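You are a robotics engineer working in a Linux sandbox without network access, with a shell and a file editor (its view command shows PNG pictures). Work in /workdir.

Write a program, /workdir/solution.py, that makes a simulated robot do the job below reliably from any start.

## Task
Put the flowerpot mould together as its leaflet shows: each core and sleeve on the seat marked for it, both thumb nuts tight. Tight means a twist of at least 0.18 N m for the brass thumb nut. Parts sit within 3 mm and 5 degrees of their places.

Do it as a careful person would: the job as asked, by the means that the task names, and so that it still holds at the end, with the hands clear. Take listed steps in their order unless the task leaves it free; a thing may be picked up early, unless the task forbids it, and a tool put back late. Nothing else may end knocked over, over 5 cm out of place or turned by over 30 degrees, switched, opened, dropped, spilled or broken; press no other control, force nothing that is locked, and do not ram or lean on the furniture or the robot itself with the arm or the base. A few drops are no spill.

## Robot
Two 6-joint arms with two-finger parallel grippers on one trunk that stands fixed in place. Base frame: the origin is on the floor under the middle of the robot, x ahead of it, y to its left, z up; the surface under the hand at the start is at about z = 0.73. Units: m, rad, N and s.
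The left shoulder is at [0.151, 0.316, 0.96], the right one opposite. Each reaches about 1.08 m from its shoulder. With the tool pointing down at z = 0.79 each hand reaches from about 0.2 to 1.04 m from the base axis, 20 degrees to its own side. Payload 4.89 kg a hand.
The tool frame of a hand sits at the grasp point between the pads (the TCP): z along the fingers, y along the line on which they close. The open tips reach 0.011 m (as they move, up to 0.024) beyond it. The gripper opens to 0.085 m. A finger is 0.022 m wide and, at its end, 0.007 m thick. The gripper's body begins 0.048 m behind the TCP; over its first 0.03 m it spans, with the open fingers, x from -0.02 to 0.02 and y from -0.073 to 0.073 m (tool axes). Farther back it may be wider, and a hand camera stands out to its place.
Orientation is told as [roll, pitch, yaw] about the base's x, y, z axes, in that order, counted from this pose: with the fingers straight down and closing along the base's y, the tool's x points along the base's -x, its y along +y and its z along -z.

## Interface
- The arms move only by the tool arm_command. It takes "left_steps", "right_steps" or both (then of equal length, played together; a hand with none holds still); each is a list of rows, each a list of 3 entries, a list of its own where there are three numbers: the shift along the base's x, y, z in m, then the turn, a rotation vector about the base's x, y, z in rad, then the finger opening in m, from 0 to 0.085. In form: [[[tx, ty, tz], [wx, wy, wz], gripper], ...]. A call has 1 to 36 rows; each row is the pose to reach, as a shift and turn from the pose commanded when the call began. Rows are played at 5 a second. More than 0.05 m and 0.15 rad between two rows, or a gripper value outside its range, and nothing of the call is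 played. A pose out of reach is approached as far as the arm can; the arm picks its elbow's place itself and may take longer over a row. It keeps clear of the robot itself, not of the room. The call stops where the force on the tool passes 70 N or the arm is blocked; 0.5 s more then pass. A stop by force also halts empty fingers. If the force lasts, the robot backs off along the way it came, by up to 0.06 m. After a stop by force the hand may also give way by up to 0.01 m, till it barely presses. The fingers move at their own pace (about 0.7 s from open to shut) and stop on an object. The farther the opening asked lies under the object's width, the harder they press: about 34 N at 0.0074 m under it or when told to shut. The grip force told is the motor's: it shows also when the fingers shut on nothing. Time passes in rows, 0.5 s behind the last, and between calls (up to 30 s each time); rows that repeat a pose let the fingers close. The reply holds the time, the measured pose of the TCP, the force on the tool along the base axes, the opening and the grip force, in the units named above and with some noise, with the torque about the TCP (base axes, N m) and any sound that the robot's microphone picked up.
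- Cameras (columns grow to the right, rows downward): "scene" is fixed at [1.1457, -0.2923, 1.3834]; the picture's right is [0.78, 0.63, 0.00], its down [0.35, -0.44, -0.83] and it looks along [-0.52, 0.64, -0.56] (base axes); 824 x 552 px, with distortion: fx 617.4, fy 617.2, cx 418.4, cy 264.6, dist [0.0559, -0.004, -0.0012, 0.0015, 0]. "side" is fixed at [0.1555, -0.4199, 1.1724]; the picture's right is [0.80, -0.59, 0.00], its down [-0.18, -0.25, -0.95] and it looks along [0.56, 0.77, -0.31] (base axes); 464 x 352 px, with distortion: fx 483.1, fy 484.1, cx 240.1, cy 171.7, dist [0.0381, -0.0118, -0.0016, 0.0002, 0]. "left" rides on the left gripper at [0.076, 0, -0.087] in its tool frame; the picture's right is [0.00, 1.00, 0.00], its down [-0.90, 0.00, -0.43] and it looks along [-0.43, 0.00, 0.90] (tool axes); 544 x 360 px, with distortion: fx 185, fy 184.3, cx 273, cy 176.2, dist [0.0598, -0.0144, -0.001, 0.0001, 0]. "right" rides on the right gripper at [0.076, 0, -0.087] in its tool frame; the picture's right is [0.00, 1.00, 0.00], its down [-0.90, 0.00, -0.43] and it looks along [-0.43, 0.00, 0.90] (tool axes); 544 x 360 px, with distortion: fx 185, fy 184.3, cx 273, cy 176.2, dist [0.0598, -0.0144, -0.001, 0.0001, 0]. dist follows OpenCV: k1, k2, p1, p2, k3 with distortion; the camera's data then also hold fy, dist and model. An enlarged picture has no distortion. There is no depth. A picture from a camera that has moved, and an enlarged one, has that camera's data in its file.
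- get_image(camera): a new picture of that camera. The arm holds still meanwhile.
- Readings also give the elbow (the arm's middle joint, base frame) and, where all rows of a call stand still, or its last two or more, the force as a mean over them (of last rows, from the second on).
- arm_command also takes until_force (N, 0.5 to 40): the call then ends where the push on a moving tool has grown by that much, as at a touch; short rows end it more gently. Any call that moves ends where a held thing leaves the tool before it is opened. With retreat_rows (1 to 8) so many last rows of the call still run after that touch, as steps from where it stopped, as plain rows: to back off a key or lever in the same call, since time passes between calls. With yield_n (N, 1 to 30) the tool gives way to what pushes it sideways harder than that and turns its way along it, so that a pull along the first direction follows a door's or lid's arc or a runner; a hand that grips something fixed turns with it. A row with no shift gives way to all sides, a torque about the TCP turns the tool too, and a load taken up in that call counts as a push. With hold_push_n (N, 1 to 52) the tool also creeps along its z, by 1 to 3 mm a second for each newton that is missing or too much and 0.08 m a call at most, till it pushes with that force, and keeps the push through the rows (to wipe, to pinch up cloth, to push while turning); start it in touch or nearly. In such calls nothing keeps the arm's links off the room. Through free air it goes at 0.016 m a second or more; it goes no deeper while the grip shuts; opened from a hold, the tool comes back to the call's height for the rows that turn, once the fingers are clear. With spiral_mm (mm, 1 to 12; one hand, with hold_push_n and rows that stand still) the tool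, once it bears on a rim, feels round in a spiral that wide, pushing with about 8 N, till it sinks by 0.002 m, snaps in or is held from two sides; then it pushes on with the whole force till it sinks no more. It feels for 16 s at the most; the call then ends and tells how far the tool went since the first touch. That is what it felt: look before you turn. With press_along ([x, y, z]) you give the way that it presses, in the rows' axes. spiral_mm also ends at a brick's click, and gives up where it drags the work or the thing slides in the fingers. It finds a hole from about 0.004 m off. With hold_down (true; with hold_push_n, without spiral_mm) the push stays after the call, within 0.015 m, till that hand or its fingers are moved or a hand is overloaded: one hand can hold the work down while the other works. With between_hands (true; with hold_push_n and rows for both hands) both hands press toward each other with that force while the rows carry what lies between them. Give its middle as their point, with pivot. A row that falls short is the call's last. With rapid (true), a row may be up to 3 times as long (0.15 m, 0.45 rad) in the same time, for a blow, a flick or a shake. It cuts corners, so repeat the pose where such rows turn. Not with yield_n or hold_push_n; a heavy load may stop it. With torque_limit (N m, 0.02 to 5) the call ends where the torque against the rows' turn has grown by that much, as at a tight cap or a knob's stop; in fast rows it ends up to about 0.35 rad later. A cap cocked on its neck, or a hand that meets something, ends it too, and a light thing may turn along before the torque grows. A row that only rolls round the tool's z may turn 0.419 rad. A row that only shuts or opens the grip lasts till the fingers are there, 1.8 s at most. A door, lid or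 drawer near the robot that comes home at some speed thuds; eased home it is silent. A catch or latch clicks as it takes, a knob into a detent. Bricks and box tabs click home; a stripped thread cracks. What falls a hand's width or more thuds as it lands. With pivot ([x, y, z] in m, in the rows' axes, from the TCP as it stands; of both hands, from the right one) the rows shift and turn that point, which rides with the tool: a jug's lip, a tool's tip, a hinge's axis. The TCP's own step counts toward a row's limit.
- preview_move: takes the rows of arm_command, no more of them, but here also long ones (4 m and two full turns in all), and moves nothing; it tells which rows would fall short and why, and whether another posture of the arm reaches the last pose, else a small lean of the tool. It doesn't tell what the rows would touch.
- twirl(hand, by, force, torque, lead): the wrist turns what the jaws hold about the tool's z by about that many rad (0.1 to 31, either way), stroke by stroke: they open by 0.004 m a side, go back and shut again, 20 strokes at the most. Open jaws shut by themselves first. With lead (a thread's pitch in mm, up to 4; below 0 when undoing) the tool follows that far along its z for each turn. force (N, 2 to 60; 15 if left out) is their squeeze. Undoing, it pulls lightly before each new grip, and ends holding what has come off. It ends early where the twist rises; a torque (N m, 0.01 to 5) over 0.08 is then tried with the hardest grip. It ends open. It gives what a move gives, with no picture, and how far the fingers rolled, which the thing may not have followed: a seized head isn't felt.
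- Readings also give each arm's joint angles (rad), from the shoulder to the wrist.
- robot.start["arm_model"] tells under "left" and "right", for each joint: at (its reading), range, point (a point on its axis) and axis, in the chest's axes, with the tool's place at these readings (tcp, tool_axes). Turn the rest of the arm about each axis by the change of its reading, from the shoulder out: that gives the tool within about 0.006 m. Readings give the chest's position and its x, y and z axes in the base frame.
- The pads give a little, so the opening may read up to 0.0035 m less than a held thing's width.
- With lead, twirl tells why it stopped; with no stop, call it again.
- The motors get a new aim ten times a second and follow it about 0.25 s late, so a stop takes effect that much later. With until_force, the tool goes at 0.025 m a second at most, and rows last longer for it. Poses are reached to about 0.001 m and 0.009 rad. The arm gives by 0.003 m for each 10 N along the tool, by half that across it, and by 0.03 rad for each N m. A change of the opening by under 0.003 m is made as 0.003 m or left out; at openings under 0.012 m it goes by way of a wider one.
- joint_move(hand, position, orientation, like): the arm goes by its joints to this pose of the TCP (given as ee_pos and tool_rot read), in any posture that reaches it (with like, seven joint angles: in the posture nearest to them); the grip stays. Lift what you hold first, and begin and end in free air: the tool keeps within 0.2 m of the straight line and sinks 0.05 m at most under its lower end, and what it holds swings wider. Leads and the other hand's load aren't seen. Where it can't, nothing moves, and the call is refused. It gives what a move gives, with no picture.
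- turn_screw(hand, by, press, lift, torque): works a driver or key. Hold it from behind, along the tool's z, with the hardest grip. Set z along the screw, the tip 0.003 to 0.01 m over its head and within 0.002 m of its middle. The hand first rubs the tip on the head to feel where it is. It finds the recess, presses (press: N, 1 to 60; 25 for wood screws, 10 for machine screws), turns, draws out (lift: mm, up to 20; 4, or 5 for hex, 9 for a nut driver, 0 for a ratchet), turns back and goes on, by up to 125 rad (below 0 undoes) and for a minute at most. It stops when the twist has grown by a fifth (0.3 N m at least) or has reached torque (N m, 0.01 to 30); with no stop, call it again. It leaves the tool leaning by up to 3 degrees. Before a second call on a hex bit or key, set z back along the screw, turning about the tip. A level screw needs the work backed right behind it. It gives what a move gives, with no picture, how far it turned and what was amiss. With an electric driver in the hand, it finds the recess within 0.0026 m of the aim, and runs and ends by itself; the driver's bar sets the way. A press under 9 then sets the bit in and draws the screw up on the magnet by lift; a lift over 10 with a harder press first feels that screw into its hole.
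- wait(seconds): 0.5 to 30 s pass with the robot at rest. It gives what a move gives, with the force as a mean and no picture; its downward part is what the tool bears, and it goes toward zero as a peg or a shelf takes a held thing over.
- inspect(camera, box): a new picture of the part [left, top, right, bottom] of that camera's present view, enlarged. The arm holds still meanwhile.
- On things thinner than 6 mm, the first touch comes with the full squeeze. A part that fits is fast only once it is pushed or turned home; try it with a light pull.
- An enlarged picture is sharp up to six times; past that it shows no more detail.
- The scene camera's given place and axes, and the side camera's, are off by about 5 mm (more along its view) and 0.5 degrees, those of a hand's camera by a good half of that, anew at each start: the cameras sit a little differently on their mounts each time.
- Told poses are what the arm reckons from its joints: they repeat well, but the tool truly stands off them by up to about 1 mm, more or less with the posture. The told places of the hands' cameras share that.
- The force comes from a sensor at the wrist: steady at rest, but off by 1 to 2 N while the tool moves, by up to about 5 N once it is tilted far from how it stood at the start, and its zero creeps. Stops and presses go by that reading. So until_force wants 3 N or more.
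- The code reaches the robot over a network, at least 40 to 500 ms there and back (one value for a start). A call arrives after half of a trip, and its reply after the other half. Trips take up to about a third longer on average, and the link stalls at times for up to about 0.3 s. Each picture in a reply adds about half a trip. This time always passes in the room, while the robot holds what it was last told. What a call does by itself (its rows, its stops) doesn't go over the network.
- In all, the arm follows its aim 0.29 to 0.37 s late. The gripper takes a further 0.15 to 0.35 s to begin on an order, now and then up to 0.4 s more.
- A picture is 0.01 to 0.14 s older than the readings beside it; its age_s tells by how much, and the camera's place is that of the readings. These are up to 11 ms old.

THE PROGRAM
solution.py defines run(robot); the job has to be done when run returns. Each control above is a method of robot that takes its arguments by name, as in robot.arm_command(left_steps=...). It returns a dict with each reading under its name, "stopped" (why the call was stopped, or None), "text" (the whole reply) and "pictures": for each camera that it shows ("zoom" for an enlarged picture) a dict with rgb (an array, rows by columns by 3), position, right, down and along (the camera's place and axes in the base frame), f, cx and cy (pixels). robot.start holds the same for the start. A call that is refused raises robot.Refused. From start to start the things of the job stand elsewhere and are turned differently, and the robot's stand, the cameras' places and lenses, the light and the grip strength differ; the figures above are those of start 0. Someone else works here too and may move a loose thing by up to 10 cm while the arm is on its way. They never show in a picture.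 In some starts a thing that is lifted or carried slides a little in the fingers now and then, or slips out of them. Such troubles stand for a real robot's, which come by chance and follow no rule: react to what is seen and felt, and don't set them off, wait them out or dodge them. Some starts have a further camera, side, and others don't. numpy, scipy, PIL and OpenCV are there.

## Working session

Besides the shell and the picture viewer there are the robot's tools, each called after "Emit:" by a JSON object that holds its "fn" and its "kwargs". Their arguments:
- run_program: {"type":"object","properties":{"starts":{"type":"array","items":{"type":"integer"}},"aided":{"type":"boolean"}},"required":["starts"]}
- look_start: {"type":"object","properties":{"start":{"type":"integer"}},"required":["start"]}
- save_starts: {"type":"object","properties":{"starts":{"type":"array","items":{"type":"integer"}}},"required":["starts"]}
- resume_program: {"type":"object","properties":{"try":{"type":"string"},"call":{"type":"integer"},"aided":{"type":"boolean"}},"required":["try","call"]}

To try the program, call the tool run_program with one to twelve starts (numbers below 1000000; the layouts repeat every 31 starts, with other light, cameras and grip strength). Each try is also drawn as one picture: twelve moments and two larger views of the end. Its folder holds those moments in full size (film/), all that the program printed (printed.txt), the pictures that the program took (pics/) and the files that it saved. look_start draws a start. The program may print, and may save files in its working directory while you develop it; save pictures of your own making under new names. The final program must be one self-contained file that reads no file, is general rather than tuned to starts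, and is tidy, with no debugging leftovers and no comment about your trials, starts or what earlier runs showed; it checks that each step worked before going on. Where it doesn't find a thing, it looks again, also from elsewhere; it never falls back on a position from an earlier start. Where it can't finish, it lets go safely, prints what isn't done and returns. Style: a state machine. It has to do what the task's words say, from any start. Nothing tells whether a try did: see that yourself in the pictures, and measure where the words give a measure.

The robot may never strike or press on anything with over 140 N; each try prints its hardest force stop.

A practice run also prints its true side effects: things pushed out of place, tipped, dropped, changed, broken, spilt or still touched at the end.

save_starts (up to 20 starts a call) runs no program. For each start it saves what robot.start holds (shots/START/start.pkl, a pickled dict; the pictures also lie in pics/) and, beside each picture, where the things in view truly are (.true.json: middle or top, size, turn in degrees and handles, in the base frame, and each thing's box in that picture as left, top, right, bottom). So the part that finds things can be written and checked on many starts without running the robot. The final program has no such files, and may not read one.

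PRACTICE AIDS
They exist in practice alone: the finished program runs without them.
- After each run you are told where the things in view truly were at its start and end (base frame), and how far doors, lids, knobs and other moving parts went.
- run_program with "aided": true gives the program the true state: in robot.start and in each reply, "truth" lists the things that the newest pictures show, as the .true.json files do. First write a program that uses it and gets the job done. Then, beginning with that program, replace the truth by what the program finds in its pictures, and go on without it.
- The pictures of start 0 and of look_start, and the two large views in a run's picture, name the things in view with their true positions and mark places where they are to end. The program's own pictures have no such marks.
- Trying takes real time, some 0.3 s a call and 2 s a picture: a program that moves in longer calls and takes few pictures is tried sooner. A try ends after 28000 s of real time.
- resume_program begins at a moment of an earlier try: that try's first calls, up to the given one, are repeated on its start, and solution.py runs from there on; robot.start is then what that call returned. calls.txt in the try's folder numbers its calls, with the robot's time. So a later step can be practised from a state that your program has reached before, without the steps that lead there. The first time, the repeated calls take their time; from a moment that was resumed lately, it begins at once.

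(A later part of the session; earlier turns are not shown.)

```bash
cd /workdir && cat src/60* src/70*
```

```text
# ---------------------------------------------------------------- planning
# A grip is a part as it lies in the tool's frame.

LEANS = np.concatenate([np.arange(-10, 0) * 0.08, np.arange(14) * 0.084])
TURNS = np.arange(24) * np.pi / 12
GRIP_PLAY = (0.016, 0.009)       # how much wider than a part the fingers come down over it
RELEASE_PLAY = 0.008
TIP_GAP = 1.5 * MM               # between the fingertips and what a part rests on
DEEPEST = 5 * MM                 # how far the fingertips reach past the middle of a part's band
LEAST_GAP, GOOD_GAP = 2.5 * MM, 10 * MM
HEADROOM = 0.012


@dataclass
class Grasp:
    pose: np.ndarray
    opening: float
    grip: Part
    rest: float              # the tilt at which the part is to be set aside; None if it goes to its seat


def in_tool(part, pose):
    axes = tool_axes(pose)
    return replace(part, origin=axes.T @ (part.origin - pose[:3]), axes=axes.T @ part.axes)


def in_base(grip, pose):
    axes = tool_axes(pose)
    return replace(grip, origin=axes @ grip.origin + pose[:3], axes=axes @ grip.axes)


def loaded_shape(grip, opening):
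    return np.vstack([hand_shape(opening), np.pad(part_points(grip), ((0, 0), (0, 1)))])


def poses_for(grip, middle, axes, turns):
    """The poses that give a gripped part this middle and these axes, turned about the upright by each of `turns`."""
    roll, lean, yaw = Rotation.from_matrix(axes @ grip.axes.T @ FINGERS_DOWN).as_euler("xyz")
    poses = np.array([(0.0, 0.0, 0.0, roll, lean, wrap(yaw + each)) for each in turns])
    poses[:, :3] = middle - tool_axes(poses) @ grip.middle
    return poses


def tightness(gaps):
    """The cost of a narrow gap; endless where it is too narrow."""
    return np.where(gaps < LEAST_GAP, np.inf, 3 * np.maximum(1 - gaps / GOOD_GAP, 0) ** 2)


def plan_setting(room, grip, seat, now, without=None):
    """The best pose for putting a gripped part on its seat, and its cost."""
    sort = grip.kind
    seated = Part(sort, seat, rot_z(room.yaw + np.pi / 2))
    poses = poses_for(grip, seated.middle, seated.axes, (0.0, np.pi) if sort is BAR else TURNS)
    costs = (tightness(room.clearance(poses, hand_shape(grip.width + RELEASE_PLAY), seat[2], without))
             + 0.15 * np.abs(poses[:, 5] - now[5]) + 0.3 * np.abs(np.cos(poses[:, 5] - room.yaw)))
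    return poses[np.argmin(costs)], costs.min()


def turning_poses(spot, yaws):
    """Where the hand needs room to turn over a part that lies on `spot` with its top toward each of `yaws`."""
    return np.array([(*(spot + rot_z(yaw) @ (0.018, 0.0, 0.024)), 0.0, LEANS[-1], wrap(yaw)) for yaw in yaws])


def plan_parking(room, grip, tilt, now, without=None):
    """The best pose for resting a gripped part at a tilt on a free spot of the table, and its cost."""
    sort, axes = grip.kind, attitude(tilt, room.yaw)
    spots = np.array([room.point(x, y, -PLATE_HEIGHT)
                      for x in np.arange(-0.22, 0.22, 0.02) for y in np.arange(-0.2, 0.21, 0.02)])
    free = room.gaps(spots, floor=room.table, without=without)
    costs = 3 * np.linalg.norm((spots - now[:3])[:, :2], axis=1) + 30 * np.maximum(0.06 - free, 0)
    costs[free < sort.radius + GOOD_GAP] = np.inf
    rise = -lowest(centred(sort, np.zeros(3), axes)) * UP
    shape, best, least = loaded_shape(grip, grip.width + RELEASE_PLAY), None, np.inf
    for k in np.argsort(costs)[:120]:
        if costs[k] + 0.4 >= least:
            break
        poses = poses_for(grip, spots[k] + rise, axes, TURNS)
        total = (costs[k] + 0.1 * np.abs(poses[:, 5] - now[5])
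                 + tightness(room.clearance(poses, shape, room.table, without)))
        if tilt:
            total += tightness(room.clearance(turning_poses(spots[k], room.yaw + TURNS),
                                              hand_shape(2 * sort.radius + GRIP_PLAY[0]), room.table, without) - 2 * MM)
        if total.min() < least:
            best, least = poses[np.argmin(total)], total.min()
    return best, least


def pad_grips(sort, axes, floors, offset):
    """Ways to hold a part that has these axes in the tool's frame, each after its cost.

    The fingertips stay above the `floors`, planes given as (normal, height) in the part's frame.
    """
    if abs(axes[1, 2]) > 0.5:
        hold, line = (sort.height - sort.peg) / 2 * UP, 3 * MM * axes[:, 1]
    else:
        hold, line = np.array([offset, 0.0, sort.band.mean()]), np.ptp(sort.band) / 2 * axes[:, 2]
    grip = Part(sort, np.zeros(3), axes)
    x = np.arange(-8, 9) * 1.5 * MM
    depth = np.full(len(x), DEEPEST)
    for normal, height in floors:
        up = axes @ normal
        sunk = x * up[0] + PAD_HALF * abs(up[0]) + (grip.width / 2 + 0.015) * abs(up[1])
        depth = np.minimum(depth, (hold @ normal - height - TIP_GAP - sunk) / -up[2])
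    x, depth = np.tile(x, 2), np.append(depth, depth - 3 * MM)
    along = np.linspace(-1, 1, 15)[:, None]
    covered = 2 * np.linalg.norm(line) * np.mean(np.clip((PAD_HALF - np.abs(x + along * line[0])) / (5 * MM), 0, 1)
                                                 * np.clip((depth - along * line[2]) / (2 * MM), 0, 1), 0)
    costs = np.where(covered > 1.5 * MM, 3 * MM / (covered + 1e-9) + 20 * np.abs(x) - 20 * depth, np.inf)
    origins = np.stack([x, 0 * x, finger_reach(grip.width) - depth], 1) - axes @ hold
    origins[:, 1] = -grip.span.mean()
    best = np.argmin(costs)
    return [(costs[k] + 0.7 * (k != best), replace(grip, origin=origins[k]))
            for k in range(len(x)) if np.isfinite(costs[k]) and (k - best) % 17 in (0, 2, 15, 4, 13)]


def strain(lean):
    return abs(lean) + 0.5 * lean ** 2


def possible_grips(part, floor):
    """All ways to hold a part as (cost, grip, rest); the nearer that brings it to its seat, the cheaper."""
    sort, options = part.kind, []
    sides = [0.0] if part.upright and sort is not BAR else [0.0, np.pi]
    if sort is not BAR and abs(part.axes[2, 2]) < 0.45:
        sides += [np.pi / 2, -np.pi / 2]
    offsets = (0.0, 0.025, -0.025, 0.05, -0.05, 0.065, -0.065) if sort is BAR else (0.0,)
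    for side, lean in product(sides, LEANS):
        frame = part.axes if sort is BAR else rot_z(part.yaw)
        axes = (frame @ tool_axes([0, 0, 0, 0, lean, side])).T @ part.axes
        rests = {None: 0.0, 0.0: 3.0}
        if abs(axes[1, 2]) > 0.5:
            rests = {part.tilt: 13.0}
        elif sort is not BAR and not part.upright:
            rests.update({sort.lying_tilt: 12.0, np.pi: 24.0})
        for (rest, cost), offset in product(rests.items(), offsets):
            resting = Part(sort, np.zeros(3), attitude(rest or 0.0, 0.0))
            up = axes @ resting.axes[2]
            next_lean = np.arctan2(up[0], -up[2])
            unfit = rest is None and (abs(offset) > 0.035 or (sort is NUT and abs(next_lean) > 0.05))
            if LEANS[0] - 0.01 < next_lean < LEANS[-1] + 0.01 and not unfit:
                floors = [(part.axes[2], floor - part.origin[2]),
                          (resting.axes[2], 0.0 if rest is None else lowest(resting))]
                cost += strain(lean) + strain(next_lean) + 15 * abs(offset) + 0.5 * (lean < -0.65)
                options += [(cost + more, grip, rest) for more, grip in pad_grips(sort, axes, floors, offset)]
    return options


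def plan_grasp(room, part, seat, now):
    """The best Grasp for a part, or None."""
    floor = max(lowest(part), room.place(room.support(part.middle))[-1])
    ends = [part, part.end_for_end()] if part.kind is SPACER and not part.upright else [part]
    options = sorted(((*option, end) for end in ends for option in possible_grips(end, floor)), key=lambda o: o[0])
    turns = TURNS + room.yaw - part.yaw if part.kind is not BAR and abs(part.axes[2, 2]) > 0.999 else (0.0,)
    best, least, parking = None, np.inf, {}
    for cost, grip, rest, end in options:
        if cost >= least:
            break
        poses = poses_for(grip, end.middle, end.axes, turns)
        costs = np.array([cost + 0.5 * narrow + 0.03 * np.abs(poses[:, 5] - now[5])
                          + tightness(room.clearance(poses, hand_shape(grip.width + play), floor, part))
                          for narrow, play in enumerate(GRIP_PLAY)])
        if costs.min() >= least:
            continue
        if rest is None:
            setting, more = plan_setting(room, grip, seat, poses[np.argmin(costs.min(0))], part)
            costs += more + 0.15 * (np.abs(poses[:, 5] - setting[5]) - abs(poses[np.argmin(costs.min(0)), 5] - setting[5]))
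        else:
            key = (rest, grip.axes.round(3).tobytes())
            if key not in parking:
                parking[key] = plan_parking(room, grip, rest, poses[0], part)[1]
            costs += parking[key] / 2
        if costs.min() < least:
            narrow, k = np.unravel_index(np.argmin(costs), costs.shape)
            best, least = Grasp(poses[k], grip.width + GRIP_PLAY[narrow], grip, rest), costs.min()
    return best


def viewing_pose(point, distance, lean, yaw, above=0.3):
    """The pose that has a point `above` rad over the middle of the picture, clear of the fingers."""
    sight = np.array([np.sin(above - CAMERA_PITCH), 0.0, np.cos(above - CAMERA_PITCH)])
    pose = np.array([0.0, 0.0, 0.0, 0.0, lean, yaw])
    pose[:3] = point - tool_axes(pose) @ (CAMERA + distance * sight)
    return pose


def plan_look(room, point, distance, now, slant=0.0, side=0.0):
    """A clear pose for looking at a point from above, or as near as can be at a `slant` from a `side`."""
    poses = np.array([viewing_pose(point, distance * more, lean, room.yaw + yaw) for more, lean, yaw
                      in product((1.0, 1.3), np.arange(-3, 6) * 0.15, np.arange(-3, 4) * np.pi / 4)])
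    sights = poses[:, :3] + tool_axes(poses) @ CAMERA - point
    rays = point + unit(sights)[:, None] * np.arange(0.03, 0.11, 0.01)[:, None]
    costs = (np.linalg.norm(unit(sights) - attitude(slant, side)[:, 2], axis=1)
             + 0.5 * np.linalg.norm(sights, axis=1) / distance + 0.06 * np.abs(poses[:, 5] - now[5])
             + 0.05 * np.abs(np.sin(2 * (poses[:, 5] - room.yaw)))
             + 0.5 * (room.gaps(rays, floor=point[2]).min(1) < 4 * MM))
    costs[room.clearance(poses, hand_shape(WIDE_OPEN)) < GOOD_GAP] = np.inf
    return poses[np.argmin(costs)] if np.isfinite(costs.min()) else None


def poses_between(a, b, step):
    """Evenly spaced poses after `a`, up to `b`."""
    count = int(max(np.linalg.norm((b - a)[:3]) / step, np.abs((b - a)[3:]).sum() / 0.14)) + 1
    return a + (b - a) * (np.arange(1, count + 1) / count)[:, None]


def poses_along(corners, step):
    return np.vstack([corners[0]] + [poses_between(a, b, step) for a, b in zip(corners[:-1], corners[1:])])


def plan_route(room, start, goal, shape, step, low):
    """The poses of a clear way that rises no more than it must, or None; a `low` one rather goes round things."""
    def via(position, share):
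        return np.append(position[:3], start[3:] + share * (goal - start)[3:])

    def wall_gaps(poses):
        points, radii, allowed = robot_balls(poses, shape)
        return np.where(allowed, np.min(room.from_walls(points) - radii, 1), -1.0)

    hub = np.append(room.point(0.03, -0.02)[:2], max(start[2], goal[2]))
    across = np.cross(UP, unit((goal - start)[:3] * (1, 1, 0)))
    ways = [[], [via(goal, 0)], [via(start, 1)], [via(hub, 0), via(hub, 1)]]
    if low:
        ways += [[via(start[:3] + share * (goal - start)[:3] + aside * across, share)]
                 for share, aside in product((0.15, 0.5, 0.85), (-0.08, -0.04, 0.04, 0.08))]
    needed = min(LEAST_GAP, wall_gaps(np.array([start, goal])).min() - 1 * MM)
    best, least = None, np.inf
    for extra, vias in product((0.0, 0.03, 0.08, 0.16), ways):
        if best is not None and (extra or not low):
            break
        corners = np.array([start, *vias, goal])
        if low:
            corners[:, 2] = min(start[2], goal[2])
        poses = poses_along(corners, step)
        heights = poses[:, 2] + np.maximum(room.lift_needed(poses, shape, step / 2) + HEADROOM, 0.0) + extra
        if low or np.any(heights > poses[:, 2]):
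            heights = maximum_filter1d(heights, 3)
            heights = np.minimum(np.maximum.accumulate(heights), np.maximum.accumulate(heights[::-1])[::-1])
        poses[:, 2] = heights
        poses = poses_along([start, *poses, goal], 1.5 * step)
        poses = poses[1:][np.abs(np.diff(poses, axis=0)).max(1) > 0.1 * MM]
        cost = np.sum(poses[:, 2] - room.table)
        if not len(poses) or (cost < least and wall_gaps(poses).min() > needed):
            best, least = poses, cost
    return best


# ---------------------------------------------------------------- the hand

GIVE = 0.3 * MM                  # per newton along the tool
SQUEEZE = 0.008                  # asked opening under a part's width, for the full grip


class Trouble(Exception):
    """A move that did not go as planned."""


class Hand:
    """The left hand: its last readings, its moves and its camera."""

    def __init__(self, robot):
        self.robot = robot
        self.note(robot.start)
        self.aim = self.pose                 # what the arm is taken to be commanded to
        self.asked = WIDE_OPEN
        self.mount = np.zeros(6)
        self.middles = []                    # where held parts were seen along the line of closing
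        self.first_picture, self.first_pose = robot.start["pictures"]["left"], self.pose

    @property
    def middle(self):
        return float(np.median(self.middles)) if self.middles else 0.0

    def note(self, reply):
        roll, lean, yaw = reply["left_tool_rot"]
        joints = reply["left_joint angles"]
        unwound = joints[-1] - joints[0]
        self.pose = np.array([*reply["left_ee_pos"], roll, lean, unwound + wrap(yaw - unwound)])
        self.opening = reply["left_opening"]
        self.force = np.array(reply["left_ft_force"])
        self.stopped = reply["stopped"]

    def follow(self, poses, **options):
        """Plays poses; tells whether it got through without a stop."""
        for piece in np.array_split(poses, -(-len(poses) // 20)):
            turns = Rotation.from_matrix(tool_axes(piece) @ tool_axes(self.aim).T).as_rotvec()
            rows = [[shift.tolist(), spin.tolist(), self.asked]
                    for shift, spin in zip(piece[:, :3] - self.aim[:3], turns)]
            self.note(self.robot.arm_command(left_steps=rows + rows[-1:], **options))
            miss = self.pose - piece[-1]
            astray = self.stopped or np.abs(miss[:3]).max() > 1.5 * MM or np.abs(miss[3:]).max() > 0.012
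            self.aim = self.pose if astray else piece[-1]
            if self.stopped:
                return False
        return True

    def go(self, goal, step=0.04, **options):
        return self.follow(poses_between(self.aim, goal, step, 0.14), **options)

    def move(self, goal, step=0.04):
        """A move through free air, which has to arrive."""
        if np.abs(goal - self.aim).max() > 0.2 * MM and not self.go(goal, step):
            raise Trouble(self.stopped)
        if np.linalg.norm((self.pose - goal)[:3]) > 0.008:
            raise Trouble("the arm fell short")

    def settle(self, goal):
        """Goes to a pose and works off the joints' stickiness."""
        self.move(goal)
        for _ in range(4):
            miss = self.pose - goal
            if np.hypot(*miss[:2]) < 0.3 * MM:
                break
            self.aim = self.aim + miss * (0.6, 0.6, 0.0, 0.0, 0.0, 0.0)
            self.go(goal)

    def lower(self, goal, force, gently=()):
        """Goes down to a pose till something is touched, slowly near the heights `gently` over it."""
        heights = [self.aim[2] - goal[2]]
        while heights[-1] > 0:
            near = any(-2 * MM < heights[-1] - height < 6 * MM for height in gently)
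            heights.append(max(heights[-1] - (1.2 * MM if near else 4 * MM), 0.0))
        return self.follow(np.array([raised(goal, height) for height in heights]), until_force=force)

    def set_opening(self, opening):
        self.asked = float(np.clip(opening, 0.0, WIDE_OPEN))
        self.follow(self.aim[None])

    def look(self, points):
        """An enlarged picture that just holds the points."""
        first = self.first_picture
        carried = tool_axes(self.pose) @ tool_axes(self.first_pose).T
        camera = {key: carried @ first[key] for key in ("right", "down", "along")}
        camera["position"] = self.pose[:3] + carried @ (first["position"] - self.first_pose[:3])
        pixels = View({**first, **camera}, self.mount).project(points)
        low, high, size = pixels.min(0), pixels.max(0), np.array(first["rgb"].shape[1::-1])
        half = size / 2 * np.clip(np.max((high - low) / size), 1 / 6, 1)
        middle = np.clip((low + high) / 2, half, size - half)
        box = np.round(np.append(middle - half, middle + half)).astype(int).tolist()
        return View(self.robot.inspect(camera="left", box=box)["pictures"]["zoom"], self.mount)
```

```bash
cd /workdir && cat src/80*
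```

```text
# ---------------------------------------------------------------- the job

@dataclass(eq=False)
class Step:
    kind: Kind
    place: str
    seat: tuple              # in the plate's frame
    entry: float             # height over its seat at which the part meets its counterpart
    part: Part = None        # set once the part is seen to sit there
    tries: int = 0


def leaflet_steps():
    sizes = ("small", "medium", "large")
    studs = (("left stud", STUD_Y), ("right stud", -STUD_Y))
    clamp = SPACER.height + BAR.height
    cores = [Step(sort, f"{size} seat", (0.0, y, 0.0), sort.peg) for sort, size, y in zip(CORES, sizes, SEATS)]
    return (cores[::-1]
            + [Step(sort, f"{size} seat", (0.0, y, 0.0), inner.height)
               for sort, inner, size, y in zip(SLEEVES, CORES, sizes, SEATS)]
            + [Step(SPACER, stud, (0.0, y, 0.0), STUD_HEIGHT) for stud, y in studs]
            + [Step(BAR, "studs", (0.0, 0.0, SPACER.height), STUD_HEIGHT - SPACER.height)]
            + [Step(NUT, stud, (0.0, y, clamp), STUD_HEIGHT - clamp) for stud, y in studs]
            + [Step(CUP, f"{size} sleeve's hole", (0.0, y, clamp), CUP.peg) for size, y in zip(sizes, SEATS)])


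class State(Enum):
    PARK = auto()
    FIND_PLATE = auto()
    CALIBRATE = auto()
    SURVEY = auto()
    CHOOSE = auto()
    LOCATE = auto()
    GRASP = auto()
    SET_ASIDE = auto()
    CARRY = auto()
    INSERT = auto()
    TIGHTEN = auto()
    RELEASE = auto()
    CHECK = auto()
    RECOVER = auto()
    RETREAT = auto()
    DONE = auto()


RIGHT_PARK = np.array([0.45, -0.35, 1.08])
OVERVIEWS = ((0.62, 0.33, 1.05, 0.0, 0.44, 0.0), (0.66, 0.25, 1.1, 0.0, 0.3, 0.0), (0.55, 0.35, 1.1, 0.0, 0.2, 0.0))
# Where the camera looks at the plate from: (sideways shift, distance, lean, yaw).
CALIBRATION_VIEWS = ((-0.15, 0.22, 0.25, 0.0), (0.05, 0.22, 0.25, 0.0), (0.0, 0.2, 0.55, -1.57),
                     (0.0, 0.19, 0.0, -1.57), (0.0, 0.2, -0.3, 0.0), (0.0, 0.19, 0.0, 1.57), (0.0, 0.22, 0.3, 2.5))
AREA_MIDDLE, AREA_HALF = (0.02, 0.0), 0.26
LOOSE_KINDS = SLEEVES + (SPACER, NUT)
HOVER = 0.06
THREAD_LEAD = 1.0            # mm
NUT_TORQUE = 0.26
MOST_TRIES = 5


class Assembly:
    """The state machine: each state is the method of its name and gives the next state."""

    def __init__(self, robot):
        self.robot = robot
        self.hand = Hand(robot)
        self.steps = leaflet_steps()
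        self.plate = self.room = None
        self.step = self.part = self.grip = None

    def run(self):
        state = State.PARK
        while state is not State.DONE:
            try:
                state = getattr(self, state.name.lower())()
            except (Trouble, self.robot.Refused) as trouble:
                print(f"{state.name}: {trouble}")
                state = State.DONE if state is State.RETREAT else State.RECOVER

    # ------------------------------------------------------------ helpers

    def loose(self, sort):
        seated = [step.part for step in self.steps]
        return [part for part in self.room.parts if part.kind is sort and part not in seated]

    def wanted(self, sort):
        return sum(step.kind is sort and step.part is None for step in self.steps)

    def seat(self):
        return self.room.point(*self.step.seat)

    def travel(self, goal):
        shape = hand_shape(self.hand.opening if self.grip else min(self.hand.asked, WIDE_OPEN))
        if self.grip:
            shape = np.vstack([shape, np.pad(part_points(self.grip), ((0, 0), (0, 1)))])
        route = None if goal is None else plan_route(self.room, self.hand.aim, goal, shape)
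        if route is None:
            raise Trouble("no clear way")
        for corner in route:
            self.hand.move(corner)

    def look_round(self, centre, half):
        """A picture of the square round a point of the table, with the parts that stand in it."""
        return self.hand.look(np.array([centre + self.room.axes @ (x, y, z)
                                        for x in (-half, half) for y in (-half, half) for z in (0.0, SPACER.height)]))

    def detect(self, view, centre, reach, kinds):
        """Enters the loose parts that a picture shows within `reach` of a point, and gives them."""
        room, found = self.room, []
        for sort in kinds:
            rack = {CUP: CUP_RACK}.get(sort, CORE_RACK) if sort.peg else TABLE
            if beside((*room.point(*rack[:2])[:2], room.yaw, *rack[2:]), centre) < 1.42 * reach:
                found += [part for part in find(view, sort, np.append(centre[:2], room.origin[2] + rack[-1]), reach)
                          if room.support(part.origin) is rack and room.distance(part.origin, floor=np.inf) > 0]
        fresh = []
        for part in sorted(found, key=lambda part: -part.support):
            rivals = [other for other in room.parts if overlap(part, other)]
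            if all(other in self.loose(other.kind) and other not in fresh
                   and (other.kind is part.kind or other.support < part.support) for other in rivals):
                room.parts = [other for other in room.parts if other not in rivals] + [part]
                fresh.append(part)
        return fresh

    def scan(self, centre, choice):
        """Looks over a quarter of the work area."""
        room, half = self.room, AREA_HALF / 2
        self.hand.set_opening(WIDE_OPEN)
        self.travel(plan_look(room, centre, 0.38, self.hand.aim, choice))
        if self.wanted(BAR):
            self.detect(self.look_round(centre, half + 0.06), centre, half + 0.01, [BAR])
        for x, y in ((-1, -1), (-1, 1), (1, 1), (1, -1)):
            tile = centre + room.axes @ (x * half / 2, y * half / 2, 0.0)
            kinds = [sort for sort in LOOSE_KINDS + CORES + (CUP,) if self.wanted(sort)]
            self.detect(self.look_round(tile, half / 2 + 0.015), tile, half / 2 + 0.005, kinds)

    def quarters(self):
        return [self.room.point(AREA_MIDDLE[0] + x * AREA_HALF / 2, AREA_MIDDLE[1] + y * AREA_HALF / 2, -PLATE_HEIGHT)
                for x, y in ((1, 1), (1, -1), (-1, -1), (-1, 1))]

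    def measure_grip(self):
        """Sees how the part lies in the fingers now."""
        hand, sort = self.hand, self.grip.kind
        if abs(hand.opening - 2 * sort.radius + 1.5 * MM) > 3 * MM:
            raise Trouble(f"the {sort.name} is not in the hand")
        part = in_base(self.grip, hand.pose)
        points = part_points(part)
        view = hand.look(np.vstack([points + (8 * MM, 8 * MM, 0), points - (8 * MM, 8 * MM, 0)]))
        stiffness = STANDING[:5] + (1.0,) if sort is BAR else STANDING
        part = refine(view, part, outline_of(part, view), (2.5, 1.5, 0.8, 0.5), stiffness)
        debug('grip', view, part, (in_tool(part, hand.pose).origin - self.grip.origin) * 1000)
        if part.support > 0.4:
            self.grip = in_tool(part, hand.pose)
            hand.middles.append(self.grip.origin[1])

    def setting_pose(self):
        return plan_setting(self.room, self.grip, self.seat(), self.room.yaw + np.pi / 2, self.hand.aim)

    def height_over_seat(self):
        return in_base(self.grip, self.hand.pose).origin[2] - self.seat()[2]

    def let_go(self):
        """Opens the fingers a little and draws them up; gives the part where it was left."""
        hand = self.hand
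        part = in_base(self.grip, hand.pose)
        self.grip = None
        hand.set_opening(2 * part.kind.radius + RELEASE_PLAY)
        self.room.parts.append(part)
        hand.move(raised(hand.aim, HOVER), 0.02)
        return part

    # ------------------------------------------------------------ states

    def park(self):
        shift = RIGHT_PARK - self.robot.start["right_ee_pos"]
        count = int(np.linalg.norm(shift) / 0.045) + 1
        self.robot.arm_command(right_steps=[[(shift * (k + 1) / count).tolist(), [0.0, 0.0, 0.0], WIDE_OPEN]
                                            for k in range(count)])
        return State.FIND_PLATE

    def find_plate(self):
        middle = np.array([0.59, 0.36, TABLE_GUESS + PLATE_HEIGHT])
        for pose in OVERVIEWS:
            self.hand.move(np.array(pose))
            view = self.hand.look(middle + np.array([(-0.2, -0.28, 0.0), (0.2, 0.28, 0.0)]))
            guess, score = match_plate(view, middle, 0.22, wrap(np.arange(60) * np.pi / 30), 3 * MM)
            if score > 0.6:
                self.plate, _ = measure_plate(view, guess)
                return State.CALIBRATE
        print("the base plate is not to be seen")
        return State.RETREAT

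    def calibrate(self):
        room, views, poses = Room(self.plate), [], []
        for shift, distance, lean, yaw in CALIBRATION_VIEWS:
            self.hand.move(viewing_pose(room.point(0.0, shift), distance, lean, room.yaw + yaw, 0.2))
            view = self.hand.look(np.array([room.point(x, y) for x in (-0.045, 0.045) for y in (-0.105, 0.105)]))
            pose, support = measure_plate(view, self.plate)
            debug('plate', pose, support)
            if support > 0.4:
                views.append(view)
                poses.append(pose)
        if len(views) < 4:
            raise Trouble("the base plate could not be measured")
        self.hand.mount, self.plate, miss = calibrate(views, poses)
        debug('calibrated', self.hand.mount * 1000, self.plate, miss)
        if miss > 1.0:
            raise Trouble("the views of the base plate disagree")
        self.room = Room(self.plate)
        return State.SURVEY

    def survey(self):
        room = self.room
        foot = room.point(0.27, 0.0, -PLATE_HEIGHT)
        for choice in range(3):
            self.travel(plan_look(room, room.point(0.14, 0.0, -PLATE_HEIGHT), 0.36, self.hand.aim, choice))
            line = measure_leaflet(self.look_round(foot, 0.13), room)
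            debug('leaflet', line)
            if line:
                room.leaflet = line
                break
        for choice in range(2):
            for centre in self.quarters():
                if not choice or any(len(self.loose(step.kind)) < self.wanted(step.kind) for step in self.steps):
                    self.scan(centre, choice)
        debug('survey', [(p.kind.name, np.round(p.origin[:2] * 1000).tolist(), round(p.support, 2)) for p in room.parts])
        return State.CHOOSE

    def choose(self):
        self.step = next((step for step in self.steps if step.part is None), None)
        if self.step is None or self.step.tries >= MOST_TRIES:
            return State.RETREAT
        self.step.tries += 1
        sort = self.step.kind
        last = self.part.origin if self.part and self.part.kind is sort else self.hand.pose
        for centre in sorted(self.quarters(), key=lambda centre: flat_distance(centre, last)):
            if not self.loose(sort):
                self.scan(centre, self.step.tries)
        if not self.loose(sort):
            return State.CHOOSE
        self.part = max(self.loose(sort), key=lambda part: part.support)
        return State.LOCATE

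    def locate(self):
        """Looks at the chosen part and its neighbours, and wider if it has gone from there."""
        room, sort, centre = self.room, self.part.kind, self.part.origin
        kinds = [other for other in LOOSE_KINDS + CORES + (CUP, BAR) if self.wanted(other)]
        room.parts = [part for part in room.parts if part is not self.part]
        self.hand.set_opening(WIDE_OPEN)
        for choice, (reach, distance) in enumerate(((0.06, 0.22), (0.12, 0.34), (0.12, 0.3))):
            self.travel(plan_look(room, centre, distance, self.hand.aim, choice // 2))
            view = self.look_round(centre, max(reach + 0.02, 0.11 * (sort is BAR)))
            found = [part for part in self.detect(view, centre, reach, kinds) if part.kind is sort]
            if found:
                self.part = min(found, key=lambda part: flat_distance(part.origin, centre))
                debug('located', view, self.part, (self.part.origin - centre) * 1000)
                return State.GRASP if flat_distance(self.part.origin, centre) < 0.02 else State.LOCATE
        return State.CHOOSE

    def follow_part(self, pose):
        """Looks at the part that is to be taken and gives the grasp pose shifted to where it is seen."""
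        part = self.part
        view = self.look_round(part.origin, 0.1 if part.kind is BAR else part.kind.radius + 0.008)
        seen = confirm(view, part)
        debug('close', view, seen or part, (seen.origin - part.origin) * 1000 if seen else None)
        if seen is None:
            raise Trouble(f"the {part.kind.name} is not where it was")
        shift = np.append(seen.origin - part.origin, (0.0, 0.0, wrap(seen.yaw - part.yaw)))
        part.origin, part.axes = seen.origin, seen.axes
        return pose + shift

    def grasp(self):
        hand, room, part = self.hand, self.room, self.part
        plan = plan_grasp(room, part, self.seat(), hand.aim)
        if plan is None:
            raise Trouble(f"no room to take the {part.kind.name}")
        pose, hand.asked = plan
        pose[:3] -= hand.middle * tool_axes(pose)[:, 1]
        debug('plan', pose, hand.asked)
        self.travel(raised(pose, HOVER))
        pose = self.follow_part(pose)
        hand.move(raised(pose, part.kind.height + 0.012 - part.kind.tips))
        if not hand.lower(pose, 6.0, [0.0]) and hand.pose[2] - pose[2] > 1.5 * MM:
            raise Trouble("the fingers met something")
        hand.settle(self.follow_part(pose))
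        hand.set_opening(2 * part.kind.radius - SQUEEZE)
        debug('gripped', hand.opening, hand.force)
        if abs(hand.opening - 2 * part.kind.radius + 1.5 * MM) > 3 * MM:
            raise Trouble(f"the {part.kind.name} is not in the hand")
        self.grip = in_tool(part, hand.pose)
        self.grip.origin[1] = hand.middle
        room.parts.remove(part)
        hand.move(raised(hand.aim, part.kind.peg + 0.02), 0.01)
        return State.CARRY if fits_seat(self.grip) and self.setting_pose()[1] < 3.0 + 9 * bool(part.kind.peg) else State.SET_ASIDE

    def set_aside(self):
        """Stands the part on a free spot, from where it can be taken in a better grip."""
        hand = self.hand
        pose = plan_parking(self.room, self.grip, hand.aim)
        if pose is None:
            raise Trouble("no free spot")
        self.travel(raised(pose, 0.025))
        hand.lower(raised(pose, -3 * MM), 3.0, [3 * MM])
        debug('aside', (hand.pose - pose) * 1000, hand.force)
        self.part = self.let_go()
        self.part.origin[2] = self.room.table
        return State.LOCATE

    def carry(self):
        self.travel(raised(self.setting_pose()[0], self.step.entry + 0.02))
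        self.measure_grip()
        return State.INSERT

    def insert(self):
        hand, step = self.hand, self.step
        pose, _ = self.setting_pose()
        hand.settle(raised(pose, step.entry + 4 * MM))
        debug('over', (hand.pose - pose) * 1000, hand.force)
        hand.lower(raised(pose, -3 * MM), 5.0, [3 * MM, step.entry + 3 * MM])
        debug('lowered', (hand.pose - pose) * 1000, hand.force, bool(hand.stopped))
        if step.kind is NUT:
            return State.TIGHTEN
        if self.height_over_seat() > 1.5 * MM:
            reply = self.robot.arm_command(left_steps=[[[0.0] * 3, [0.0] * 3, hand.asked]] * 3, hold_push_n=10,
                                           spiral_mm=3, press_along=[0.0, 0.0, -1.0])
            hand.note(reply)
            hand.aim = hand.pose
            debug('spiral', (hand.pose - pose) * 1000, hand.force)
        return State.RELEASE

    def tighten(self):
        hand = self.hand
        for _ in range(4):
            reply = self.robot.twirl(hand="left", by=31, force=20, torque=NUT_TORQUE, lead=THREAD_LEAD)
            hand.note(reply)
            hand.aim = hand.pose
            debug('twirl', self.height_over_seat() * 1000, reply['fingers rolled'], reply['strokes'], (hand.pose[:3] - self.seat())[:2] * 1000)
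            if hand.stopped:
                break
        if self.step.seat[1] > 0:
            hand.set_opening(0.0)
            out, start = [], hand.pose[5]
            for _ in range(14):
                rows = [[[0.0] * 3, [0.0, 0.0, -0.012], 0.0]] * 2
                reply = self.robot.arm_command(left_steps=rows)
                hand.note(reply)
                out.append((round(start - hand.pose[5], 3), reply['left_ft_torque'][2]))
                if abs(reply['left_ft_torque'][2]) > 0.36:
                    break
            debug('twist', [(float(a), b) for a, b in out])
            hand.aim = hand.pose
        return State.RELEASE

    def release(self):
        self.part = self.let_go()
        return State.CHECK

    def check(self):
        sort, seat = self.step.kind, self.seat()
        view = self.look_round(seat, 0.1 if sort is BAR else sort.radius + 0.012)
        self.part.origin, self.part.axes = seat, rot_z(self.room.yaw + np.pi / 2)
        seen = confirm(view, self.part)
        debug('check', view, seen or self.part, (seen.origin - seat) * 1000 if seen else None)
        self.step.part = self.part
        return State.CHOOSE

    def recover(self):
        hand = self.hand
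        if self.step is None or self.step.tries >= MOST_TRIES:
            return State.RETREAT
        self.step.tries += 1
        if self.grip:
            hand.set_opening(hand.asked)
            debug('lost?', hand.opening, hand.pose, in_base(self.grip, hand.pose).origin[2] - self.room.table)
            if abs(hand.opening - 2 * self.part.kind.radius + 1.5 * MM) < 3 * MM:
                hand.move(raised(hand.aim, 0.02))
                return State.CARRY
            self.part = in_base(self.grip, hand.pose)
            self.part.origin[2] = self.room.table
            self.room.parts.append(self.part)
            self.grip = None
        hand.set_opening(2 * self.part.kind.radius + RELEASE_PLAY)
        hand.move(raised(hand.aim, HOVER), 0.02)
        return State.LOCATE

    def retreat(self):
        self.hand.move(raised(self.hand.aim, 0.1))
        for step in self.steps:
            if step.part is None:
                print(f"not done: {step.kind.name} on the {step.place}")
        return State.DONE


def run(robot):
    Assembly(robot).run()
```

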